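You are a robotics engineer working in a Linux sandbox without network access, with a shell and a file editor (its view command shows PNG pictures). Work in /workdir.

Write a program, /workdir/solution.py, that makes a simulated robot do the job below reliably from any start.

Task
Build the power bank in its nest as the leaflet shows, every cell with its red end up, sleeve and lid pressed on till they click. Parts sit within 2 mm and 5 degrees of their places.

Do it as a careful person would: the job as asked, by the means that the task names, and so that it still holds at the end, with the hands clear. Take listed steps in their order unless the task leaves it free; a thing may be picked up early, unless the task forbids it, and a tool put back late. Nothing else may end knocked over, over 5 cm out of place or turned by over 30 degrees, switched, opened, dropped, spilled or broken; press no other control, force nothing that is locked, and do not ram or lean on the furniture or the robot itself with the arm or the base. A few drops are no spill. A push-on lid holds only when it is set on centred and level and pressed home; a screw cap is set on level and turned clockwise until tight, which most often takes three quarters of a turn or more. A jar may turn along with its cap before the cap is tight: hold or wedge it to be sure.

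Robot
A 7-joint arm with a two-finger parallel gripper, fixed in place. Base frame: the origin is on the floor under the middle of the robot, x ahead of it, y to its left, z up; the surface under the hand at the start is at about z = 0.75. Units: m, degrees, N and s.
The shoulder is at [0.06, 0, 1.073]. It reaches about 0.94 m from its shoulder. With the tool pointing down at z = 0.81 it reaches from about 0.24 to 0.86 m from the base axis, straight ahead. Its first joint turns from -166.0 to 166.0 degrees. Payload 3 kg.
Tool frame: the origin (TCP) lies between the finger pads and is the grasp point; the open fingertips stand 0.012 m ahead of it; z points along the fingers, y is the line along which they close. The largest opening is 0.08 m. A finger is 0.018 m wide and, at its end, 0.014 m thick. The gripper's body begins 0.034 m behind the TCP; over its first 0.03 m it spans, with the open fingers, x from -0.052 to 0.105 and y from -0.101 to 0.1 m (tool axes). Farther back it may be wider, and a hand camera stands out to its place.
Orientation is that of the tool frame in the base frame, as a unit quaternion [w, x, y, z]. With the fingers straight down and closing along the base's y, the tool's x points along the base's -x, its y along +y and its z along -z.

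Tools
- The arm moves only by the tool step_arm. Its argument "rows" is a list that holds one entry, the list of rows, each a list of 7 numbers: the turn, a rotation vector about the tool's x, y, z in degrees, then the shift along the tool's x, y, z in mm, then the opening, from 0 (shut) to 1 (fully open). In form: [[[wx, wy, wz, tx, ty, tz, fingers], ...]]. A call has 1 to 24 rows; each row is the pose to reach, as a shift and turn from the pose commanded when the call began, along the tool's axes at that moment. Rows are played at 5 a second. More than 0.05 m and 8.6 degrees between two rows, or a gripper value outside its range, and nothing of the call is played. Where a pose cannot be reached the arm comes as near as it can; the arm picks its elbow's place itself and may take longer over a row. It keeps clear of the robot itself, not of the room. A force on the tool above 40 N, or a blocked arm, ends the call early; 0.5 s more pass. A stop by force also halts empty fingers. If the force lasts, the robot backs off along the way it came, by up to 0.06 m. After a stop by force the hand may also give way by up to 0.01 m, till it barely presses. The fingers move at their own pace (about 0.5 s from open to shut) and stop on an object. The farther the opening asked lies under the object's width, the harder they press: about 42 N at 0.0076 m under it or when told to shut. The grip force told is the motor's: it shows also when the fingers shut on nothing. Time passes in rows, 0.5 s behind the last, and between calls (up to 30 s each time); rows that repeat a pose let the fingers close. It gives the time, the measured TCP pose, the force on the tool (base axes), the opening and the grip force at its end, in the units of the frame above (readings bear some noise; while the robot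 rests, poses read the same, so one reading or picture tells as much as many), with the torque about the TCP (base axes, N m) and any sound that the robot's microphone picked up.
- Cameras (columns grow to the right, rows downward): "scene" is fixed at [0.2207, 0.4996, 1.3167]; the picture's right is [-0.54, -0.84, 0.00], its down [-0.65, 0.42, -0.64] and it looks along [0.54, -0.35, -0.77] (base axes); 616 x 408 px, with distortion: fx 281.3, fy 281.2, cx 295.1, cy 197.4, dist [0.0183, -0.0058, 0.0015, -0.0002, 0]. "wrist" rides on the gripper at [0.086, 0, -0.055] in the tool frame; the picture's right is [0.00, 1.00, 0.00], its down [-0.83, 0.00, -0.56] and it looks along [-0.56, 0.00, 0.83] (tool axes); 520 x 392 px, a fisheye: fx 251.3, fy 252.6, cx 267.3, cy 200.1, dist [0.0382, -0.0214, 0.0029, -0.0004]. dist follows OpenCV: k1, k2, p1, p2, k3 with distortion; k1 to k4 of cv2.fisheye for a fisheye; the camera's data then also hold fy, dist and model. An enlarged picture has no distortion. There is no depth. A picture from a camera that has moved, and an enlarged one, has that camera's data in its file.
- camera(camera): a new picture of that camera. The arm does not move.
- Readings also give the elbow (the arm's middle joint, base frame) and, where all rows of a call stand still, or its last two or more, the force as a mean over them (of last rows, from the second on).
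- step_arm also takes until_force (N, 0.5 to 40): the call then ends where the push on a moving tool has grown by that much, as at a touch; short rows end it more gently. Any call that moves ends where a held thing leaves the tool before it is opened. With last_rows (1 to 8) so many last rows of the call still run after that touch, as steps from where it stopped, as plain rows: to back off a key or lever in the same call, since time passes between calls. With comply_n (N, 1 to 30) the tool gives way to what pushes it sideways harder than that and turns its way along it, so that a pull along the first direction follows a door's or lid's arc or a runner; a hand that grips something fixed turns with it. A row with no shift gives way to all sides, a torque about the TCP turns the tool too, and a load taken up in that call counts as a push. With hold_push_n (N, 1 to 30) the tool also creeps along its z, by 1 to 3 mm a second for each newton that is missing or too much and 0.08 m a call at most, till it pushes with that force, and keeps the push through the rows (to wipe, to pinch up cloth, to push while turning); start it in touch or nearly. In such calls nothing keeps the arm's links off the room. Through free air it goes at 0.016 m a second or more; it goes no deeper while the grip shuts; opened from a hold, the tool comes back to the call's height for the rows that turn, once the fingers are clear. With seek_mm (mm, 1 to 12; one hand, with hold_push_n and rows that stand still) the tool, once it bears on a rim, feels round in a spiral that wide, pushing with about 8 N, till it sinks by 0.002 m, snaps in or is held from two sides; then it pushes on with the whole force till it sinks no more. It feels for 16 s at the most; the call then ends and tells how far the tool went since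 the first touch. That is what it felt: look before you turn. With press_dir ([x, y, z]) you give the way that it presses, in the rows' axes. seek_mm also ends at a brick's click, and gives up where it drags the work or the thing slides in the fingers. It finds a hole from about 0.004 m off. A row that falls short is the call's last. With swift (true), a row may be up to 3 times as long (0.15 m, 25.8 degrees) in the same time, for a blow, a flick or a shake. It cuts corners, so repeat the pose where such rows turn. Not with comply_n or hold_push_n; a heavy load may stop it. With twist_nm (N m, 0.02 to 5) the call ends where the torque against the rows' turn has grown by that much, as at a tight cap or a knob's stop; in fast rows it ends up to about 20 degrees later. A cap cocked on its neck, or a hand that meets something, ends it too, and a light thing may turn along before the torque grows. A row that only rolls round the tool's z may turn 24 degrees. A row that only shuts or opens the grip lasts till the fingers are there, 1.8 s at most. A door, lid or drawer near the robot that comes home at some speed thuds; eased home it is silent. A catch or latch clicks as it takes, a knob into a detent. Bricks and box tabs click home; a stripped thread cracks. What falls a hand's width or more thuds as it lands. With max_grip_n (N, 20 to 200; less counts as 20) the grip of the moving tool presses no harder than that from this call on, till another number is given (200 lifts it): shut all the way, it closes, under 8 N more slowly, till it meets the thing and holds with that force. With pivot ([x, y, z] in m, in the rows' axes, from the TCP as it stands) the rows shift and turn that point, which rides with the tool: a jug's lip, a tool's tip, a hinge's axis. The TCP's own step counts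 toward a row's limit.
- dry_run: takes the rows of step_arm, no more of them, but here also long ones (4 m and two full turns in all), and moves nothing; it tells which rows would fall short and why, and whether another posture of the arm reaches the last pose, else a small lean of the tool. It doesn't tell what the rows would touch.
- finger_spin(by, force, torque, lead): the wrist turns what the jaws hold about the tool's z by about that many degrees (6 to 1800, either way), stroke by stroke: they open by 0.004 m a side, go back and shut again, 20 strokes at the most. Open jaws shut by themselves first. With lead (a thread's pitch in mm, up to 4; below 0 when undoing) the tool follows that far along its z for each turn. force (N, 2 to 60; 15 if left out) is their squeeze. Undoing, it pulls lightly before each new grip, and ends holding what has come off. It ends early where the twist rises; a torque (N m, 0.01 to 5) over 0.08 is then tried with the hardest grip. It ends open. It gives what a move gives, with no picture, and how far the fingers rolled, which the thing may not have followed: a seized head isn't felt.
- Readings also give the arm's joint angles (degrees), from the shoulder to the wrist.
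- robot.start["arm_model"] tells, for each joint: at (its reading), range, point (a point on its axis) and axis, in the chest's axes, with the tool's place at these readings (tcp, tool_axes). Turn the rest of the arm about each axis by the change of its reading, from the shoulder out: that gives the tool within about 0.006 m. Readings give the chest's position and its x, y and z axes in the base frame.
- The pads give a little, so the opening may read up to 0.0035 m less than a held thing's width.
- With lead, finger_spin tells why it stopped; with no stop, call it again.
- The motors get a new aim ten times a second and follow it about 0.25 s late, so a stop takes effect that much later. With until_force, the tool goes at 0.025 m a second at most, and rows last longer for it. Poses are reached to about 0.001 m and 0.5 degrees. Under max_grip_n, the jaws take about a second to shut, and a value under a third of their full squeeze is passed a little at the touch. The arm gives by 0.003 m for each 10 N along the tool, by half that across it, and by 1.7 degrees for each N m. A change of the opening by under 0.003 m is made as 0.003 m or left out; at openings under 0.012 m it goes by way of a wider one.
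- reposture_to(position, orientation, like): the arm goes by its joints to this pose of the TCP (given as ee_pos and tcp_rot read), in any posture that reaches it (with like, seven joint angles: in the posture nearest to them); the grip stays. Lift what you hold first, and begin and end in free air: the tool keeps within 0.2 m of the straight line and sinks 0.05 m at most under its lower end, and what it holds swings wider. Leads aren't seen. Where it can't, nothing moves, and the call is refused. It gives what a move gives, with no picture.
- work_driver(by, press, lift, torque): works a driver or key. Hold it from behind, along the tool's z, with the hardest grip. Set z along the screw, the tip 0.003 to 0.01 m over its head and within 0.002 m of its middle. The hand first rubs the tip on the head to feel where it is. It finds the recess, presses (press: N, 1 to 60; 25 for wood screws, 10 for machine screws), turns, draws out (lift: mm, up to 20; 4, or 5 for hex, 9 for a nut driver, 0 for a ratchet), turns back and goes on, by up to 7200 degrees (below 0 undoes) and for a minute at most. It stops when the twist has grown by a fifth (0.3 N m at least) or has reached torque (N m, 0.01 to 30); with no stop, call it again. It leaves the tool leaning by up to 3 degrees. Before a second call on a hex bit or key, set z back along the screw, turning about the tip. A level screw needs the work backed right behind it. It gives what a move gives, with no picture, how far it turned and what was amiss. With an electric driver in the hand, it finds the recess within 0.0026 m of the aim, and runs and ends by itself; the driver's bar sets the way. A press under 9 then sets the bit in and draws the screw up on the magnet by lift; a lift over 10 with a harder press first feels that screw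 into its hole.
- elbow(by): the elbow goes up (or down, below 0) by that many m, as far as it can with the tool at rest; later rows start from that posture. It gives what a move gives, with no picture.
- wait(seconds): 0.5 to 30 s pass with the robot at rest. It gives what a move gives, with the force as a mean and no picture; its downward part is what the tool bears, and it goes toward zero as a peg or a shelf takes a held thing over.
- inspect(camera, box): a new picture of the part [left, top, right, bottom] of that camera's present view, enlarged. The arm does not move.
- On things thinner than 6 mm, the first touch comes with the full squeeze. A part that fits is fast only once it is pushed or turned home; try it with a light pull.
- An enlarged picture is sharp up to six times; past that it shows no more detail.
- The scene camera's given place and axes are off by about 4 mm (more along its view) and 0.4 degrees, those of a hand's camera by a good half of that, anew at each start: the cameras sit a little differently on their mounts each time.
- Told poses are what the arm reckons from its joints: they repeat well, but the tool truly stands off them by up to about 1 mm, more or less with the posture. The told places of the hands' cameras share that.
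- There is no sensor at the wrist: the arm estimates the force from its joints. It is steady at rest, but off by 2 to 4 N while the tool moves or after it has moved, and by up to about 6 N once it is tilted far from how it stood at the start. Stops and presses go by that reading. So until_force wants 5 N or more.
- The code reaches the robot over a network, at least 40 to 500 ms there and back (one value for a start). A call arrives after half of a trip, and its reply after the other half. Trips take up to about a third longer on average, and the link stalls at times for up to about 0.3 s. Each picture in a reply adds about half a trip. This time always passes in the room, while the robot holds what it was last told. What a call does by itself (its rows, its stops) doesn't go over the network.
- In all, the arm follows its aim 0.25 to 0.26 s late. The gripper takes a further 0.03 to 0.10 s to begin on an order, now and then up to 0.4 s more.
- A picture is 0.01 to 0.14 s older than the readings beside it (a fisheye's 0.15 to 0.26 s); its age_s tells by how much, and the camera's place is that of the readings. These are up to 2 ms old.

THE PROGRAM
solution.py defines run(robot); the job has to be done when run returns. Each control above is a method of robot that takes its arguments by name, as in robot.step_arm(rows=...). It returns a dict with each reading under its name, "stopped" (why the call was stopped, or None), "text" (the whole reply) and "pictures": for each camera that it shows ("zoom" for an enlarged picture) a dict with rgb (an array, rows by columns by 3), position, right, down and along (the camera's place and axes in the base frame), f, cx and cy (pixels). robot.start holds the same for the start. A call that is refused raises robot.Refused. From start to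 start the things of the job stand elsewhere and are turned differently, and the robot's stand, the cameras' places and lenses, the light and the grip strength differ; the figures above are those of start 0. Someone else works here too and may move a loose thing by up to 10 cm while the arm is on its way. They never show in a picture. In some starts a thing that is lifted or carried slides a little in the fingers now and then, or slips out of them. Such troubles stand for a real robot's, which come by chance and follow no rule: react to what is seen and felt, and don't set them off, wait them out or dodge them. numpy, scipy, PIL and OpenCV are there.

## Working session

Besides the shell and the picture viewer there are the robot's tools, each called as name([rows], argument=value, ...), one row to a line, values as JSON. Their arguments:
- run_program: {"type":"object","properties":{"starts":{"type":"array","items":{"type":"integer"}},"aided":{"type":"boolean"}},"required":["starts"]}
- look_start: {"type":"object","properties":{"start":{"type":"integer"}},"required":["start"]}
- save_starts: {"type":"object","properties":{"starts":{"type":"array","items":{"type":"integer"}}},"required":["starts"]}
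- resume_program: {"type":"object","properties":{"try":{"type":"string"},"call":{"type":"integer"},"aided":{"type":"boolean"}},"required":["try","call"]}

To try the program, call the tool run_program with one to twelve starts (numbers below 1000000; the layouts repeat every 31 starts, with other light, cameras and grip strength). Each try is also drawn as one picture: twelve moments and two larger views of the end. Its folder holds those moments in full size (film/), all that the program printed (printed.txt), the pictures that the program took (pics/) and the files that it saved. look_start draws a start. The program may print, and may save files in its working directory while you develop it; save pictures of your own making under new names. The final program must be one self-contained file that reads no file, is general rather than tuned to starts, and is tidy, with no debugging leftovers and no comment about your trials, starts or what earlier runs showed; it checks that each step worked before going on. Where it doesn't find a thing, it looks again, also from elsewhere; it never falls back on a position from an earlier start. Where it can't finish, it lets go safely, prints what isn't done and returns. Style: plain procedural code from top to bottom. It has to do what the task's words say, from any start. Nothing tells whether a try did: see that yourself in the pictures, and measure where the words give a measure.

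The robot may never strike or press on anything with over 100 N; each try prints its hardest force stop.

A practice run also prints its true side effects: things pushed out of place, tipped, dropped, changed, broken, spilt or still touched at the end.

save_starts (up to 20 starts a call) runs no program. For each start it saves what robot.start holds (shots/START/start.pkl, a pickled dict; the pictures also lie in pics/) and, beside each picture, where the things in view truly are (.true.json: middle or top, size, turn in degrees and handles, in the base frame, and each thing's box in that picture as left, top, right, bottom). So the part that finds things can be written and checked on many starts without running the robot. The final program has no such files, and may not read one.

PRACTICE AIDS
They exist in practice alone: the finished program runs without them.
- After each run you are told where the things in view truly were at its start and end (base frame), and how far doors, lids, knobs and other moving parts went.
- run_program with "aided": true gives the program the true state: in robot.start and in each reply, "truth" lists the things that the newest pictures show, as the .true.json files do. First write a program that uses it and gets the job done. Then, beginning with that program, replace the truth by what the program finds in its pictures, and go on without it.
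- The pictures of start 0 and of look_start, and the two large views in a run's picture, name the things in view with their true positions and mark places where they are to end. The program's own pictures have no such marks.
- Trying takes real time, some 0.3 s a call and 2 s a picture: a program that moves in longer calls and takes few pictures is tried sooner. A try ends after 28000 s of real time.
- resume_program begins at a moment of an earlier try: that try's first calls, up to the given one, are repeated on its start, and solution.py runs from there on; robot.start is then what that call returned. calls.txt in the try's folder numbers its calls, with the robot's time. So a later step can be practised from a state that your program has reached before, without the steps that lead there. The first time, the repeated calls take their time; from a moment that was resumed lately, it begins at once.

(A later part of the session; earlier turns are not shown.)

```bash
cd /workdir; cat src/60_plan.py
```

```text
# ---------------------------------------------------------------- choosing grasps and places

RACK_PITCH = 34 * MM
RACK_SLOTS = [(-0.14, 0.04 + RACK_PITCH * i) for i in range(6)]
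RACK_HEIGHT = 3.8 * MM
PLATE_REST, REST_HEIGHT = (-0.025, 0.165), 11 * MM
FIXTURES = [
    (shift(0.2, 0, -0.05), np.array([0.43, 1.0, 0.05])),                            # the bench
    (shift(-0.14, 0.125, 0.002), np.array([0.04, 0.105, 0.002])),                   # the cell rack
    (shift(*PLATE_REST, 0.0015), np.array([0.03, 0.03, 0.0015])),                   # the plate's rest
    (shift(*PLATE_REST, 0.005), np.array([0.017, 0.027, 0.005])),
    (shift(0, -0.6, 0.04), np.array([0.2, 0.205, 0.04])),                           # other work, right and left
    (shift(0, 0.6, 0.021), np.array([0.2, 0.215, 0.021])),
]
LEAFLET = (shift(-4 * MM) @ turn("y", 35) @ shift(0.1, 0, 0.16), np.array([0.1, 0.25, 0.18]))
OTHER_LEAFLETS = [shift(0.19, -0.5), shift(0.19, 0.5)]
# What the fingers close on, in mm: its length, width and top, and how far down they take it to seat
# it and to shift it about.
HANDLES = {"plate": (69, 47, 1.5, 3.6, 3.6), "spacer": (69, 47, 20, 9.5, 14), "cap": (69, 47, 12, 9, 10.3),
           "board": (42, 14, 16.6, 9.5, 12.5), "sleeve": (75, 53, 72, 15, 15), "lid": (75, 53, 11, 5.3, 9.3)}
LEANS = (0, -15, 15, -25, 28, -33, -42)


def obstacles(job, without=(), doubt=0.0):
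    """The boxes of the things on the bench. Those of loose parts are widened by the doubt about their places,
    but for the cells, which lie too close together for that."""
    leaflets = [(foot @ LEAFLET[0], LEAFLET[1]) for foot in [job.leaflet, *OTHER_LEAFLETS]]
    boxes = [(job.bench @ pose, half) for pose, half in FIXTURES + leaflets] + boxes_of("nest", job.nest)
    for parts, wider in ((job.built, 0.0), (job.loose, doubt)):
        for part in parts:
            if not any(part is other for other in without):
                boxes += [(pose, half + wider * (part.name != "cell") * (1 - np.abs(pose[2, :3])))
                          for pose, half in boxes_of(part.name, part.pose)]
    return boxes


def hand_fits(job, tool, opening, boxes, room=0.7 * MM):
    return (gap_to(apply(tool, finger_points(opening)), boxes).min() > room
            and gap_to(apply(tool, PALM_POINTS), boxes).min() > room + 5 * MM)


def is_upright(pose):
    return pose[2, 2] > 0.9


def grasp_of(pose, width, cost):
    return SimpleNamespace(pose=pose, width=width, cost=cost, opening=min(width + 9 * MM, FULL_OPENING), feels=False)


def grasps_from_above(length, width, tips, leans, offsets, cost=0.0):
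    """Grasps across the width of a level frame, with the fingers' lowest point at a given height."""
    grasps = []
    for flip in (0, 180):
        for lean in leans:
            angle = np.radians(abs(lean))
            height = tips + (7.5 * np.cos(angle) + 4.5 * np.sin(angle) + 4.5) * MM
            for offset in np.array(offsets) * (length / 2 - 10 * MM):
                pose = turn("z", flip) @ shift(offset, 0, height) @ turn("y", -lean) @ DOWN
                grasps.append(grasp_of(pose, width, cost + abs(lean) / 8 + abs(offset) / (10 * MM)))
    return grasps


def turned(grasps, frame):
    return [SimpleNamespace(**{**vars(grasp), "pose": frame @ grasp.pose}) for grasp in grasps]


def upright_grasps(name, seating):
    length, width, top, seat_depth, shift_depth = np.array(HANDLES[name]) * MM
    tips = top - (seat_depth if seating else shift_depth)
    leans, offsets = ((0, -10, 10), (0, 0.4, -0.4)) if seating else (LEANS, (0, 0.5, 1, -0.6, -1))
    grasps = grasps_from_above(length, width, tips, leans, offsets)
    if not (seating and name == "sleeve"):
        grasps += turned(grasps_from_above(width, length, tips, leans, offsets, 2.5), turn("z", 90))
    if name == "plate":
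        for grasp in grasps_from_above(length, width, 1.5 * MM, (0,), (0, 0.5, -0.5), 6):
            grasp.feels = True
            grasps.append(grasp)
    return grasps


def lying_grasps(name):
    """Grasps from above on a cell or the sleeve that lies with its y, or the sleeve's x, up."""
    level = pose_of(rotation=[[0, 1, 0], [0, 0, 1], [1, 0, 0]])
    if name == "cell":
        across = [grasp for depth, cost in ((5, 1), (2.5, 5)) for grasp in grasps_from_above(
            CELL_LENGTH, 2 * CELL_RADIUS, -depth * MM, LEANS, (0, 0.6, -0.6, 1.1, -1.1), cost)]
        by_the_ends = grasps_from_above(26 * MM, CELL_LENGTH, -6 * MM, LEANS, (0, 1, -1))
        return turned(across + turned(by_the_ends, turn("z", 90)), shift(z=CELL_LENGTH / 2) @ level)
    grasps = []
    for roll, width, height in ((0, 75, 53), (180, 75, 53), (90, 53, 75), (-90, 53, 75)):
        flat = grasps_from_above(72 * MM, width * MM, (height / 2 - 20) * MM, (0, -15, 15, -30), (0, 0.6, -0.6))
        grasps += turned(flat, turn("z", roll) @ shift(z=36 * MM) @ level)
    return grasps


def upending_grasps(name):
    """Grasps on the top end with the hand at 45 degrees, so that it leans as much with the part
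    lying as with the part standing."""
    leaning = turn("z", -90) @ turn("y", -45) @ DOWN
    if name == "cell":
        return [grasp_of(shift(0, 6.2 * MM, CELL_LENGTH + 1.5 * MM) @ leaning, 2 * CELL_RADIUS, 0)]
    return [grasp_of(turn("z", roll) @ shift(0, (height / 2 - 11) * MM, 64 * MM) @ leaning, width * MM, 0)
            for roll, width, height in ((0, 75, 53), (180, 75, 53), (90, 53, 75), (-90, 53, 75))]


def bottom_end_grasps(name):
    return turned(upending_grasps(name), end_for_end(name, np.eye(4)))


def seating_grasps(name):
    return upending_grasps(name) if name == "cell" else upright_grasps(name, True)


def backed(tool, by):
    return tool @ shift(z=-by)


def withdrawn(tool):
    return raised(backed(tool, 20 * MM), 30 * MM)


def pick_cost(job, pose, grasp, boxes):
    """How awkward a grasp is. One that has failed there is dearer, and out of the question after a second time."""
    tool = pose @ grasp.pose
    failures = sum(distance(tool, other) < 8 * MM and abs(tool[:3, 1] @ other[:3, 1]) > 0.9 for other in job.failed_grasps)
    if failures > 1 or tool[2, 2] > -0.6 or abs(tool[2, 1]) > 0.3 or not within_reach(job, tool):
        return np.inf
    if not all(hand_fits(job, backed(tool, by), grasp.opening, boxes) for by in (0, 20 * MM, 60 * MM)):
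        return np.inf
    costs = postures(job, [backed(tool, 65 * MM), tool, raised(tool, 30 * MM)])[1]
    return grasp.cost + 8 * failures + costs.min(initial=np.inf)


def place_cost(job, pose, grasp, boxes):
    tool = pose @ grasp.pose
    if tool[2, 2] > -0.5 or abs(tool[2, 1]) > 0.3 or not within_reach(job, tool):
        return np.inf
    if not hand_fits(job, tool, grasp.width + 4 * MM, boxes, 0.3 * MM):
        return np.inf
    return postures(job, [raised(tool, 70 * MM), tool, withdrawn(tool)])[1].min(initial=np.inf)


def cheapest(options, cost_of, enough=8):
    """The cheapest of (lower bound, option) pairs, found without costing them all; None if none will do."""
    best, best_cost, found = None, np.inf, 0
    for bound, option in sorted(options, key=lambda pair: pair[0]):
        if bound >= best_cost or found >= enough:
            break
        cost = cost_of(option)
        found += np.isfinite(cost)
        if cost < best_cost:
            best, best_cost = option, cost
    return best, best_cost


def best_move(job, part, grasps, places, without=(), then=None):
    """The grasp and the place, out of (cost, pose) pairs, that suit each other and the arm best.
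    then(pose) adds what the next step would cost from a place."""
    boxes = obstacles(job, [part, *without], 4 * MM)
    chosen, later = {}, {}

    def cost_of_place(index, grasp):
        bound, pose = places[index]
        cost = bound + place_cost(job, pose, grasp, boxes)
        if then and np.isfinite(cost):
            if index not in later:
                later[index] = then(pose)
            cost += later[index]
        return cost

    def cost_of_grasp(grasp):
        cost = pick_cost(job, part.pose, grasp, boxes)
        if not np.isfinite(cost):
            return cost
        options = [(bound, index) for index, (bound, _) in enumerate(places)]
        chosen[id(grasp)], more = cheapest(options, lambda index: cost_of_place(index, grasp), 24 if not then else 6)
        return cost + more

    grasp, cost = cheapest([(grasp.cost, grasp) for grasp in grasps], cost_of_grasp, 4)
    return grasp and SimpleNamespace(part=part, grasp=grasp, place=places[chosen[id(grasp)]][1], cost=cost, seats=False)


def next_pick_cost(job, part, grasps, without):
    """What taking the part with one of these grasps would cost, as a function of where it is put."""
    boxes = obstacles(job, [part, *without], 4 * MM)
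    return lambda pose: cheapest([(g.cost, g) for g in grasps], lambda g: pick_cost(job, pose, g, boxes), 2)[1]


def free_places(job, part, attitude, bearings, radius, away_from=None):
    """Poses on the bare bench, with their costs: the roomier, the nearer to where the part is and the nearer
    to a radius from the shoulder, the cheaper. The attitude is turned to these bearings from the shoulder's line."""
    points = apply(attitude, points_of(part.name))
    attitude = shift(*-points.mean(0)[:2], -points[:, 2].min()) @ attitude
    spots = apply(job.bench, [[x, y, 0] for x in np.arange(-0.16, 0.13, 0.02) for y in np.arange(-0.3, 0.31, 0.02)])
    boxes = obstacles(job, [part])[1:]
    room = gap_to(spots + 5 * MM * UP, boxes)
    costs = (np.maximum(0, np.abs(np.linalg.norm((spots - job.shoulder)[:, :2], axis=1) - radius) - 0.05) / 0.04
             + np.maximum(0, 0.08 - room) / 0.02 + np.linalg.norm(spots - middle_of(part), axis=1) / 0.15
             + np.maximum(0, 0.16 - np.linalg.norm(spots - job.nest[:3, 3], axis=1)) / 0.03)
    if away_from:
        room[np.linalg.norm(spots - middle_of(away_from), axis=1) < 0.17] = 0
    places, taken = [], []
    for i in np.argsort(costs):
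        if room[i] > 0.045 and len(taken) < 14 and all(np.linalg.norm(spots[i] - spot) > 0.035 for spot in taken):
            taken.append(spots[i])
            for bearing, cost in bearings:
                pose = shift(*spots[i]) @ turn("z", heading(spots[i] - job.shoulder) + bearing) @ attitude
                if gap_to(apply(pose, points_of(part.name)), boxes).min() > 10 * MM:
                    places.append((costs[i] + cost, pose))
    return places


def free_slots(job, cell):
    """The empty slots of the rack, as poses of a cell that lies there either way round
    with its red end standing out of the row."""
    places = []
    for x, y in RACK_SLOTS:
        middle = job.bench @ shift(x, y, RACK_HEIGHT + CELL_RADIUS)
        cost = np.linalg.norm(middle_of(cell) - middle[:3, 3]) / 0.1
        for way in (90, -90):
            for out in (16, 20):
                pose = middle @ turn("z", way) @ turn("x", 90) @ shift(z=out * MM - CELL_LENGTH / 2)
                if gap_to(apply(pose, points_of("cell")), loose_boxes(job, cell)).min(initial=1) > 5 * MM:
                    places.append((cost + out / 20, pose))
    return places


def loose_boxes(job, without=None):
    return [box for part in job.loose if part is not without for box in boxes_of(part.name, part.pose)]


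def attitude_of(pose):
    """How a part would rest on the bench, with its heading taken out: that of its x when it stands,
    else that of its z."""
    most = np.abs(pose[2, :3]).argmax()
    upward = pose[:3, most] * np.sign(pose[2, most])
    righting = np.radians(angle_between(upward, UP)) * unit(np.cross(upward, UP))
    level = step_of(np.r_[0, 0, 0, righting]) @ pose_of(rotation=pose[:3, :3])
    return turn("z", -heading(level[:3, 0 if most == 2 else 2])) @ level


def handier_move(job, part, without=(), away_from=None):
    """A move that brings a part nearer to being seated: turned round, stood up or fetched nearer."""
    name = part.name
    seatable = next_pick_cost(job, part, seating_grasps(name), without)
    toward_robot = [(180 + off, abs(abs(off) - 30) / 30) for off in (-50, -30, 0, 30, 50)]
    if name == "cell":
        grasps = lying_grasps(name)
        tilted = abs(part.pose[2, 2]) > 0.2
        if tilted:
            grasps += upending_grasps(name) + bottom_end_grasps(name)
        in_the_rack = free_slots(job, part)
        on_the_bench = free_places(job, part, ON_ITS_FACE, toward_robot, 0.62, away_from)
        return (best_move(job, part, grasps, in_the_rack, without, seatable)
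                or best_move(job, part, grasps, on_the_bench, without, seatable)
                or (tilted and best_move(job, part, grasps, in_the_rack + on_the_bench, without)))
    standing = free_places(job, part, np.eye(4), [(bearing, 0) for bearing in range(0, 360, 30)], 0.63, away_from)
    if name != "sleeve" or is_upright(part.pose):
        return best_move(job, part, upright_grasps(name, False), standing, without, seatable)
    move = best_move(job, part, upending_grasps(name), standing, without, seatable)
    if move and (move.cost < 14 or part.moves):
        return move
    upendable = next_pick_cost(job, part, upending_grasps(name), without)
    if part.pose[2, 2] < -0.7:
        lying = free_places(job, part, ON_ITS_FACE, toward_robot + [(way, 3) for way in (0, 60, -60)], 0.70, away_from)
        lying += [(cost, pose @ turn("z", 180)) for cost, pose in lying]
        return best_move(job, part, bottom_end_grasps(name), lying, without)
    lying = free_places(job, part, attitude_of(part.pose), toward_robot, 0.70, away_from)
    return best_move(job, part, lying_grasps(name), lying, without, upendable) or move


def plan_for(job, part, seats, without=()):
    """The next move on the way from where a part is to its seat; its field seats tells if it is the last."""
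    direct = best_move(job, part, seating_grasps(part.name), seats, without)
    if direct and (direct.cost < 12 or part.moves):
        detour = None
    else:
        detour = handier_move(job, part, without)
    if direct and not detour:
        direct.seats = True
    return detour or direct


def next_move(job, parts, seats):
    """The next move toward seating one of some like parts, the first if it can be;
    if need be, that of another part which is in the way."""
    for part in parts:
        stands = part.name == "cell" and abs(part.pose[2, 2]) > 0.8
        for _ in range(12 if stands else 1):
            move = plan_for(job, part, seats)
            if move:
                return move
            part.pose = part.pose @ turn("z", 30 * stands)
        if np.linalg.norm((middle_of(part) - job.nest[:3, 3])[:2]) < 0.08:
            break
    part = parts[0]
    for other in sorted(job.loose, key=lambda other: np.linalg.norm(middle_of(other) - middle_of(part))):
        near = np.linalg.norm(middle_of(other) - middle_of(part)) < 0.17
        if other.name != part.name and near and plan_for(job, part, seats, [other]):
            move = handier_move(job, other, away_from=part)
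            if move:
                return move
    return None


def drag_for(job, part):
    """A way to draw a part with the shut fingertips to where it has more room: the tool's poses at
    the start and at the end. There is none for a part high on the stack, which that would upset."""
    boxes, points, middle = obstacles(job, [part]), apply(part.pose, points_of(part.name)), middle_of(part)
    if np.linalg.norm((middle - job.nest[:3, 3])[:2]) < 0.05 and points[:, 2].max() > job.bench[2, 3] + 0.06:
        return None

    def room(way):
        low = [np.minimum(gap_to(points + share * way, boxes[1:]), 0.02).mean() for share in (0.2, 0.5, 1)]
        return np.mean(low) + 0.2 * min(gap_to((middle + way + 0.06 * UP)[None], boxes[1:])[0], 0.12)

    ways = sorted((turn("z", bearing)[:3, 0] * 0.06 for bearing in range(0, 360, 30)), key=room)[:-6:-1]
    spots = [middle] + [0.3 * middle + 0.7 * points[(points @ way).argmax()] for way in ways]
    for lean in (0, 20, -20, 40, -40):
        for spot in spots:
            under = np.linalg.norm((points - spot)[:, :2], axis=1) < 0.012
            spot = shift(*spot[:2], points[under, 2].max(initial=middle[2]) + 12 * MM)
            for bearing in heading(middle - job.shoulder) + np.arange(0, 360, 20):
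                start = spot @ turn("z", bearing) @ turn("y", lean) @ DOWN
                if not all(hand_fits(job, raised(start, height), 0, boxes) for height in (-3 * MM, 0.04)):
                    continue
                for way in ways:
                    tools = [raised(start, 0.04), start, shift(*way / 2) @ start, shift(*way) @ start]
                    if all(hand_fits(job, tool, 0, boxes) for tool in tools[2:]) and len(postures(job, tools)[0]):
                        return start, tools[-1]
    return None
```

```bash
cd /workdir; cat src/70_handle.py
```

```text
# ---------------------------------------------------------------- taking and putting

def in_the_way(job, view, without=None):
    """The boxes of all parts but one, for working out what a picture can't show."""
    boxes = [box for part in job.built + job.loose if part is not without for box in boxes_of(part.name, part.pose)]
    return boxes + (boxes_of(job.held.name, view.tool @ job.held.pose) if job.held else [])


def among_parts(job, view, without=None):
    """The same view with the nest and all parts but one in the way."""
    return seen_past(view, in_the_way(job, view, without) + boxes_of("nest", job.nest))


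def measure(job, part, spread):
    """Looks at a loose part and fits it anew, by its edges and its colour; raises Trouble if it isn't there."""
    view = among_parts(job, with_white(job, look(job, corners_of(part.name, part.pose, 12 * MM))), part)
    fits = []
    for allowed in ([1.5, 1.5, 0.5, 0, 0, 1.5], spread):
        pose, support = fit_part([view], part.name, part.pose, allowed)
        match = cell_match(view, pose) if part.name == "cell" else colour_matches([view], part.name, pose)[0] + 0.4
        note(part.name, pose, support, part.pose); print("   match", round(match, 2))  # DEV
        if support > 0.6 and match > 0.6:
            fits.append((support * min(match, 1)**2, pose))
    if not fits:
        lose(job, part)
        raise Trouble(f"the {part.name} is not where it was")
    part.pose = max(fits, key=lambda fit: fit[0])[1]


def measure_held(job):
    """Finds how the held part sits between the fingers. Tells whether it could be made out."""
    held = job.held
    view = look(job, corners_of(held.name, job.tool @ held.pose, 10 * MM))
    view.boxes += [box for part in job.built + job.loose for box in boxes_of(part.name, part.pose)]
    spreads = [0.8, 0.5, 0.8, 0.4, 0.7, 0.5], [3, 0.7, 3, 0.6, 4, 0.7], [10, 1, 10, 1.5, 16, 1.5]
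    pose, support = likeliest_fit([view], held.name, view.tool @ held.expected, spreads, view.tool @ shift(z=6 * MM))
    note("held " + held.name, inverse(view.tool) @ pose, support, held.pose)  # DEV
    if support > 0.5:
        held.pose = inverse(view.tool) @ pose
        if displacement(held.name, held.pose, held.expected) > 1.2 * MM:
            held.expected = held.pose
    return support > 0.5


def displacement(name, a, b):
    """How far a part's corners move at the most from one pose to another."""
    return np.linalg.norm(corners_of(name, a, 0) - corners_of(name, b, 0), axis=1).max()


def pick(job, part, grasp):
    """Goes to a part, measures it from near by, takes it and lifts it clear."""
    tool = part.pose @ grasp.pose
    job.failed_grasps.append(tool)
    set_fingers(job, grasp.opening)
    travel(job, backed(tool, 55 * MM), [tool, raised(tool, 30 * MM)])
    for spread in ([10, 10, 0.5, 0, 0, 8], [2, 2, 0.5, 0, 0, 2]):
        before = part.pose
        measure(job, part, spread)
        tool = part.pose @ grasp.pose
        move(job, backed(tool, 28 * MM), 12 * MM, rest=1)
        if displacement(part.name, before, part.pose) < 3 * MM:
            break
    move_exactly(job, backed(tool, 24 * MM), 0.9 * MM)
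    lose(job, part)
    if move(job, job.aim @ shift(z=24 * MM), 2.5 * MM, guard=7, rest=1) and distance(job.tool, tool) > 2 * MM:
        move(job, backed(job.aim, 30 * MM), 10 * MM)
        raise Trouble(f"the fingers met something on the way to the {part.name}")
    move_exactly(job, tool, 0.7 * MM)
    if grasp.feels:
        move(job, raised(job.aim, -5 * MM), 0.6 * MM, guard=5)
    set_fingers(job, 0)
    if abs(job.opening - grasp.width + MM) > 2.5 * MM:
        set_fingers(job, grasp.opening)
        move(job, backed(job.aim, 30 * MM), 10 * MM)
        raise Trouble(f"the {part.name} was not gripped")
    job.failed_grasps.pop()
    pose = inverse(job.tool) @ part.pose
    job.held = SimpleNamespace(name=part.name, pose=pose, expected=pose, width=job.opening, origin=part.pose)
    move(job, raised(job.aim, 30 * MM), 6 * MM)


def let_go(job, place):
    """Opens the fingers a little and draws them back. Gives the part, which is loose again."""
    part, width = part_of(job.held.name, canonical(job.held.name, place)), job.held.width
    job.held = None
    job.loose.append(part)
    set_fingers(job, width + 6 * MM)
    away = withdrawn(job.aim)
    move(job, backed(job.aim, 20 * MM), 5 * MM)
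    move(job, away, 15 * MM)
    return part


def tool_for(job, place):
    return place @ inverse(job.held.pose)


def put_down(job, place, anyhow=False):
    """Sets the held part on the bench or in the rack and gives it as a loose part."""
    name = job.held.name
    travel(job, raised(tool_for(job, place), 30 * MM), [tool_for(job, place), withdrawn(tool_for(job, place))])
    if not measure_held(job) and not anyhow:
        raise Trouble(f"the {name} can't be made out in the hand")
    move_exactly(job, raised(tool_for(job, place), 22 * MM), 0.9 * MM)
    if not move(job, raised(job.aim, -18 * MM), 3 * MM, guard=7):
        move(job, raised(job.aim, -7 * MM), 0.8 * MM, guard=5)
    elif not anyhow:
        move(job, raised(job.aim, 30 * MM), 10 * MM)
        raise Trouble(f"something lies where the {name} was to be put")
    return let_go(job, place)


def carry_out(job, plan):
    """Takes a part and puts it down elsewhere."""
    pick(job, plan.part, plan.grasp)
    put_down(job, plan.place).moves = plan.part.moves + 1


def drag(job, part):
    """Draws a part that can't be taken where it lies into the open."""
    tools = drag_for(job, part)
    if tools is None:
        return
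    start, end = tools
    set_fingers(job, 0)
    travel(job, raised(start, 40 * MM), tools)
    move(job, raised(start, 8 * MM), 8 * MM, guard=7)
    touched = move(job, raised(start, -12 * MM), 1.5 * MM, guard=5)
    move(job, shift(*(end - start)[:3, 3]) @ job.aim, 3 * MM, may_stop=ANY_REASON, push=7 if touched else None)
    move(job, raised(job.aim, 40 * MM), 10 * MM)
    part.pose = shift(*(end - start)[:3, 3]) @ part.pose


def lay_aside(job):
    """Puts the held part back where it was taken from, or else on a free place."""
    held = job.held
    part = part_of(held.name, held.origin)
    grasp, boxes = grasp_of(inverse(held.pose), held.width, 0), obstacles(job)
    places = [(0, held.origin)] if distance(held.origin, job.nest) > 0.1 else []
    if held.name == "cell":
        places += free_slots(job, part)
    else:
        places += free_places(job, part, attitude_of(held.origin), [(way, 1) for way in range(0, 360, 45)], 0.63)
    place, _ = cheapest([(cost, (cost, pose)) for cost, pose in places],
                        lambda place: place[0] + place_cost(job, place[1], grasp, boxes))
    if not place:
        raise Trouble(f"there is no place to lay the {held.name} aside")
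    put_down(job, place[1], anyhow=True)


# ---------------------------------------------------------------- work at the nest

def look_at_nest(job):
    """A picture of the nest and of all that is in or over it."""
    parts = [part_of("nest", job.nest)] + job.built + [part for part in job.loose if part is job.unsettled]
    if job.held:
        parts.append(part_of(job.held.name, job.tool @ job.held.pose))
    points = np.concatenate([corners_of(part.name, part.pose, 3 * MM) for part in parts])
    points = points[in_picture(job.lens, project(camera_now(job), points))]
    return look(job, points if len(points) else None)


def arm_error(job, views):
    """The motion from where the nest is to where it seems to be in the arm's present posture."""
    views = [seen_past(view, in_the_way(job, view)) for view in views]
    motion, support = fit_parts(views, [part_of("nest", job.nest)], [1.3, 1.3, 1.3, 0, 0, 0.3])
    note("arm error", motion @ job.nest, support, job.nest)  # DEV
    return motion if support > 0.6 and distance(motion @ job.nest, job.nest) < 2.5 * MM else np.eye(4)


def release_height(job, seat):
    """How far above its seat the held part has to be let go for the fingers to stay clear."""
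    boxes = obstacles(job)
    for height in np.arange(0, 30, 0.25) * MM:
        tool = raised(tool_for(job, seat), height)
        if all(gap_to(apply(tool, finger_points(job.held.width + spare)), boxes).min() > 0.7 * MM
               for spare in (0, 3 * MM, 6 * MM)):
            break
    return height


def lower(job, mouth, seat, entry):
    """Lowers the held part through the mouth, a pose over its seat, as far as the fingers can go with it.
    Tells whether it got there."""
    height = release_height(job, seat)
    start, end = max(entry, height) + 2 * MM, height or -1.5 * MM
    move_exactly(job, raised(tool_for(job, mouth), start))
    touched = move(job, raised(job.aim, max(end - start, -12 * MM)), 1.2 * MM, guard=7, rest=1)
    if not touched and end - start < -12 * MM:
        touched = move(job, raised(seat @ inverse(mouth) @ job.aim, end - start + 12 * MM), 2 * MM, guard=7, rest=1)
    for _ in range(2):
        left = (job.tool @ job.held.pose)[2, 3] - seat[2, 3] - height
        print(f"lower {job.held.name} release {height*1e3:.1f} left {left*1e3:.1f} touched {touched}", job.reply["contact_force"], (inverse(seat) @ job.tool @ job.held.pose)[:2, 3] * 1e3)  # DEV
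        if left < 2.2 * MM:
            return True
        if touched:
            break
        touched = move(job, raised(job.aim, -2.5 * MM), 0.8 * MM, guard=5, rest=1)
    return False


def insert(job, mouth, seat, entry, clear):
    """Brings the held part from a clear height over its seat down onto it; it begins to enter at the entry's
    height. Where it lands on a rim, it is lifted, measured anew and tried a little to the side."""
    error = None
    for dx, dy in ((0, 0), (0, 0), (1, 0), (-1, 0), (0, 1), (0, -1), (1, 1), (-1, -1), (1, -1), (-1, 1)):
        if not measure_held(job):
            raise Trouble(f"the {job.held.name} can't be made out in the hand")
        move(job, raised(tool_for(job, mouth), clear), 8 * MM)
        if not move(job, raised(tool_for(job, mouth), entry + 7 * MM), 5 * MM, guard=9):
            if error is None or dx == dy == 0:
                error = arm_error(job, [look_at_nest(job)])
            aside = shift(1.3 * MM * dx, 1.3 * MM * dy)
            if lower(job, error @ mouth @ aside, error @ seat @ aside, entry):
                return
        move(job, raised(tool_for(job, mouth), clear), 8 * MM)
    raise Trouble(f"the {job.held.name} does not go in")


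def find_in_nest(job, part):
    """Looks at a part in the nest from where the hand is and, but for a cell, also from straight above.
    Tells whether it is there."""
    views = [look_at_nest(job)]
    across = shift(*0.7 * (part.pose - camera_now(job).pose)[:2, 3], 15 * MM)
    if part.name != "cell" and go_if_able(job, across @ job.aim):
        views.append(look_at_nest(job))
    error = arm_error(job, views)
    views = [among_parts(job, view, part) for view in views]
    spreads = [1, 1, 0.6, 0.7, 0.7, 1], [3, 3, 4, 4, 4, 4], [9, 9, 12, 11, 11, 11]
    pose, support = likeliest_fit(views, part.name, error @ part.pose, spreads)
    note("seated " + part.name, inverse(error) @ pose, support, part.pose)  # DEV
    if support < 0.55 or (part.name == "cell" and cell_match(views[0], pose) < 0.6):
        return False
    part.pose = inverse(error) @ pose
    return True


def sits_right(part, seat):
    off = inverse(seat) @ part.pose
    slack, tilt = (2.5 * MM, 4.5) if part.name == "cell" else (1.6 * MM, 1.8)
    return np.abs(off[:2, 3]).max() < slack and abs(off[2, 3]) < 2.2 * MM and angle_between(off[:3, 2], UP) < tilt


def touch_top(job, part, seat):
    """Sets the fingertips lightly on a part's top."""
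    top = apply(part.pose, [0, 0, height_of(part.name)])
    level = shift(*top + 12 * MM * UP) @ turn("z", heading(part.pose[:3, 0]))
    over = min((level @ turn("z", flip) @ DOWN for flip in (0, 180)),
               key=lambda pose: angle_between(pose[:3, 0], job.tool[:3, 0]))
    set_fingers(job, 34 * MM if part.name in SNAP_FITS else 0)
    travel(job, raised(over, 28 * MM), [over])
    move(job, raised(over, 7 * MM), 7 * MM)
    if not move(job, raised(over, seat[2, 3] - part.pose[2, 3] - 11 * MM), 1 * MM, guard=6):
        raise Trouble(f"the {part.name} was not felt")


def nudge(job, part, seat):
    """Slides a part that hangs on a rim over its seat with the fingertips, and pushes it down."""
    touch_top(job, part, seat)
    if part.name != "cell":
        middle, way = part.pose[:3, 3], heading(seat[:3, 0]) - heading(part.pose[:3, 0])
        move(job, raised(job.aim, -2 * MM), rest=1)
        move(job, shift(*seat[:2, 3], middle[2]) @ turn("z", way) @ shift(*-middle) @ job.aim, 0.7 * MM, rest=1)
    move(job, raised(job.aim, seat[2, 3] - part.pose[2, 3] - 4 * MM), 0.8 * MM, guard=6)
    move(job, raised(job.tool, 50 * MM), 10 * MM)
    set_fingers(job, 60 * MM)
    part.pose = seat


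def press_home(job, part):
    """Presses on a part's top with the fingertips, harder and harder, till it clicks or the arm stops."""
    touch_top(job, part, part.pose)
    touching = job.tool
    for _ in range(16):
        print("press", round((job.tool[2, 3] - touching[2, 3]) * 1e3, 1), job.reply["contact_force"])  # DEV
        if job.clicks or move(job, raised(job.aim, -2.2 * MM), rest=1, may_stop=ANY_REASON):
            break
    move(job, raised(touching, 45 * MM), 6 * MM)
```

```bash
cd /workdir; cat src/80_job.py
```

```text
# ---------------------------------------------------------------- the job

BENCH_HEIGHT = 0.75
STEPS = ["plate", "spacer"] + ["cell"] * 6 + ["cap", "board", "sleeve", "lid"]
# Per part, in mm over the bench: its underside when it is set on, and when it begins to enter.
LEVELS = {"plate": (9, 18), "spacer": (10.9, 18), "cell": (10.9, 30.9), "cap": (68, 75.9), "board": (78.1, 80.2),
          "sleeve": (19, 80.2), "lid": (85.5, 94.6)}
CARRIERS = {"cell": "spacer", "cap": "spacer", "board": "cap"}
SNAP_FITS = ("sleeve", "lid")


def built(job, name):
    return [part for part in job.built if part.name == name]


def seat_of(job, name, like=np.eye(4)):
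    """Where the next part belongs, going by the part that takes it; turned as near to a pose as it may be."""
    pose = built(job, CARRIERS[name])[0].pose if name in CARRIERS else job.nest
    way = heading(pose[:3, 0]) + (0 if pose[:3, 0] @ like[:3, 0] > 0 else 180)
    if name == "cell":
        holes = [pose @ shift(x * MM, y * MM) for x, y in HOLES]
        free = [hole for hole in holes if all(distance(hole, cell.pose) > 10 * MM for cell in built(job, "cell"))]
        under = [hole for hole in free if np.linalg.norm((hole - like)[:2, 3]) < 11 * MM]
        pose, way = (under + free)[0], heading(like[:3, 0])
    return shift(*pose[:2, 3], job.bench[2, 3] + LEVELS[name][0] * MM) @ turn("z", way)


def seat_choices(job, name):
    seat = raised(seat_of(job, name), {"cell": 14 * MM, "plate": 12 * MM}.get(name, 0))
    return [(0, seat @ turn("z", way)) for way in range(0, 360, 20 if name == "cell" else 180)]


def fetch_far_parts(job):
    """Brings the far parts nearer while the stack in the nest is too low to bar the way to them."""
    later = SimpleNamespace(**{**vars(job), "built": list(job.built), "loose": list(job.loose)})
    for name in STEPS[len(job.built):]:
        part = next((part for part in later.loose if part.name == name), None)
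        if part and name not in ("plate", "spacer", "cell") and not part.moves:
            plan = plan_for(later, part, seat_choices(later, name))
            far = np.linalg.norm((middle_of(part) - job.shoulder)[:2]) > 0.78
            plan = (not plan or (far and not plan.seats)) and handier_move(job, part)
            if plan:
                print("early", name, round(plan.cost, 1))  # DEV
                carry_out(job, plan)
        later.loose = [other for other in later.loose if other is not part]
        later.built.append(part_of(name, seat_of(later, name)))


def fetch(job, name):
    """Gets a part into the hand so that it can be seated, first putting it handier if need be.
    Gives the seat, turned as suits the grasp."""
    for _ in range(6):
        parts = sorted((part for part in job.loose if part.name == name),
                       key=lambda part: (-part.moves, apply(inverse(job.bench), middle_of(part))[1]))
        if not parts:
            raise Trouble(f"no {name} is to be seen")
        plan = next_move(job, parts, seat_choices(job, name))
        if not plan:
            drag(job, parts[0])
            lose(job, parts[0])
            raise Trouble(f"the {name} could not be taken where it lay")
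        print("move", plan.part.name, plan.seats, round(plan.cost, 1), round(plan.grasp.cost, 1), round(plan.grasp.width * 1e3), (inverse(job.bench) @ plan.place)[:3, 3])  # DEV
        if plan.seats:
            pick(job, plan.part, plan.grasp)
            return seat_of(job, name, plan.place)
        carry_out(job, plan)
    raise Trouble(f"the {name} could not be put handy")


def set_in_place(job, name):
    """Fetches a part, brings it onto its seat and lets it go there."""
    seat = mouth = fetch(job, name)
    if name == "sleeve":
        mouth = shift(*(built(job, "cap")[0].pose - seat)[:2, 3]) @ seat
    entry = (LEVELS[name][1] - LEVELS[name][0]) * MM
    top = max(corners_of(part.name, part.pose, 0)[:, 2].max() for part in [part_of("nest", job.nest)] + job.built)
    tool, clear = tool_for(job, mouth), top - seat[2, 3] + 12 * MM
    lowest = raised(tool, min(entry, 14 * MM) if name == "cell" else entry)
    travel(job, raised(tool, clear), [lowest, withdrawn(lowest)])
    job.clicks = 0
    insert(job, mouth, seat, entry, clear)
    job.unsettled = let_go(job, seat)


def settle(job):
    """Makes sure that the part that was let go in the nest sits right, and presses a snap fit home.
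    A part that can't be put right where it is counts as loose again."""
    part = job.unsettled
    for nudges in range(3):
        seat = seat_of(job, part.name, part.pose)
        if part.name in SNAP_FITS and job.clicks:
            break
        if not find_in_nest(job, part):
            lose(job, part)
            raise Trouble(f"the {part.name} is not to be seen in the nest")
        if sits_right(part, seat):
            break
        if nudges == 2 or distance(part.pose, seat) > 20 * MM:
            print("TROUBLE (take out)", part.name)  # DEV
            job.unsettled, part.moves = None, 9
            return
        print("TROUBLE (nudge)", part.name)  # DEV
        nudge(job, part, seat)
    if part.name in SNAP_FITS:
        part.pose = seat
        for _ in range(3):
            if not job.clicks:
                press_home(job, part)
        if not job.clicks:
            job.unclicked.append(part.name)
    job.loose = [other for other in job.loose if other is not part]
    job.built.append(part)
    job.unsettled, job.clicks = None, 0


def get_free(job):
    """Lays down what the hand holds and takes the hand up."""
    job.aim, job.unsettled = job.tool, None
    if job.held:
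        lay_aside(job)
    move(job, raised(job.aim, max(0, job.bench[2, 3] + 0.24 - job.aim[2, 3])), 15 * MM)


def find_missing(job, views, attempt):
    """Searches for the parts whose places aren't known. One that lies on its seat is left to be settled there."""
    for name in missing(job):
        part = search(job, views, name, attempt)
        if part:
            part.moves = int(name == "cell")
            job.loose.append(part)
            print("found", name, middle_of(part), part.pose[:3, 2]); compare(job)  # DEV
            if name == STEPS[len(job.built)] and is_upright(part.pose):
                if distance(part.pose, seat_of(job, name, part.pose)) < 20 * MM:
                    job.unsettled = part


def take_stock(job, attempt):
    """Checks that the loose parts still lie where they did, and searches for those that don't."""
    views = overview(job, attempt)
    find_leaflet(job, views)
    for part in job.loose:
        if weighed(views, part.name, part.pose, [3, 3, 1, 0, 0, 3]).score < 0.4:
            print("gone", part.name)  # DEV
            lose(job, part)
    find_missing(job, views, attempt)


def prepare(job):
    """Finds the nest, the leaflet and the parts, and learns how the camera sits on the hand. Which way round
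    the sleeve lies shows only from near by."""
    views = find_nest(job)
    find_leaflet(job, views)
    survey(job, views)
    calibrate(job)
    job.ready = True
    for sleeve in [part for part in job.loose if part.name == "sleeve"]:
        lose(job, sleeve)
    find_missing(job, views, 0)


def new_job(robot):
    job = SimpleNamespace(robot=robot, ready=False, held=None, unsettled=None, loose=[], built=[], unclicked=[],
                          last_seen={}, failed_grasps=[], clicks=0, mounts=[], correction=np.eye(4),
                          fingers=FULL_OPENING)
    take_reading(job, robot.start)
    job.aim = job.tool
    job.arm, job.chest = robot.start["arm_model"], np.array(robot.start["chest position"])
    job.shoulder = job.chest + job.arm["point"][0]
    job.lens = view_of(robot.start["pictures"]["wrist"])
    job.mount = inverse(job.tool) @ job.lens.told
    job.bench = job.nest = shift(z=BENCH_HEIGHT)
    job.leaflet = shift(0.14)
    return job


def build_next(job):
    """Carries out the next step of the leaflet."""
    count = len(job.built)
    for _ in range(3):
        checkpoint(job, STEPS[count])  # DEV
        if not job.unsettled:
            if count == 0:
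                fetch_far_parts(job)
            set_in_place(job, STEPS[count])
        settle(job)
        if len(job.built) > count:
            return
    raise Trouble(f"the {STEPS[count]} won't sit right")


def leave(job):
    """Leaves the hand empty, open and clear of the work."""
    try:
        get_free(job)
    except (Trouble, job.robot.Refused) as trouble:
        print(f"Trouble: {trouble}.")
    if job.held:
        job.held = None
        move(job, raised(job.tool, job.bench[2, 3] - job.tool[2, 3]), 4 * MM, guard=6, may_stop=ANY_REASON)
        set_fingers(job, job.opening + 10 * MM)
        move(job, raised(job.aim, 0.1), 15 * MM, may_stop=ANY_REASON)


def run(robot):
    job = new_job(robot)
    if RESUME: vars(job).update(pickle.loads(RESUME))  # DEV
    failures = 0
    while len(job.built) < len(STEPS) and failures < 7:
        try:
            if failures:
                get_free(job)
            if not job.ready:
                prepare(job)
            elif failures:
                take_stock(job, failures - 1)
            if missing(job):
                take_stock(job, failures + 1)
            build_next(job)
            failures = 0
        except (Trouble, robot.Refused) as trouble:
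            print(f"Trouble: {trouble}.")
            failures += 1
            checkpoint(job, "trouble")  # DEV
    leave(job)
    undone = STEPS[len(job.built):] + [f"the click of the {name}" for name in job.unclicked]
    print("Not done: " + ", ".join(undone) + "." if undone else "Done: the power bank is built.")
```

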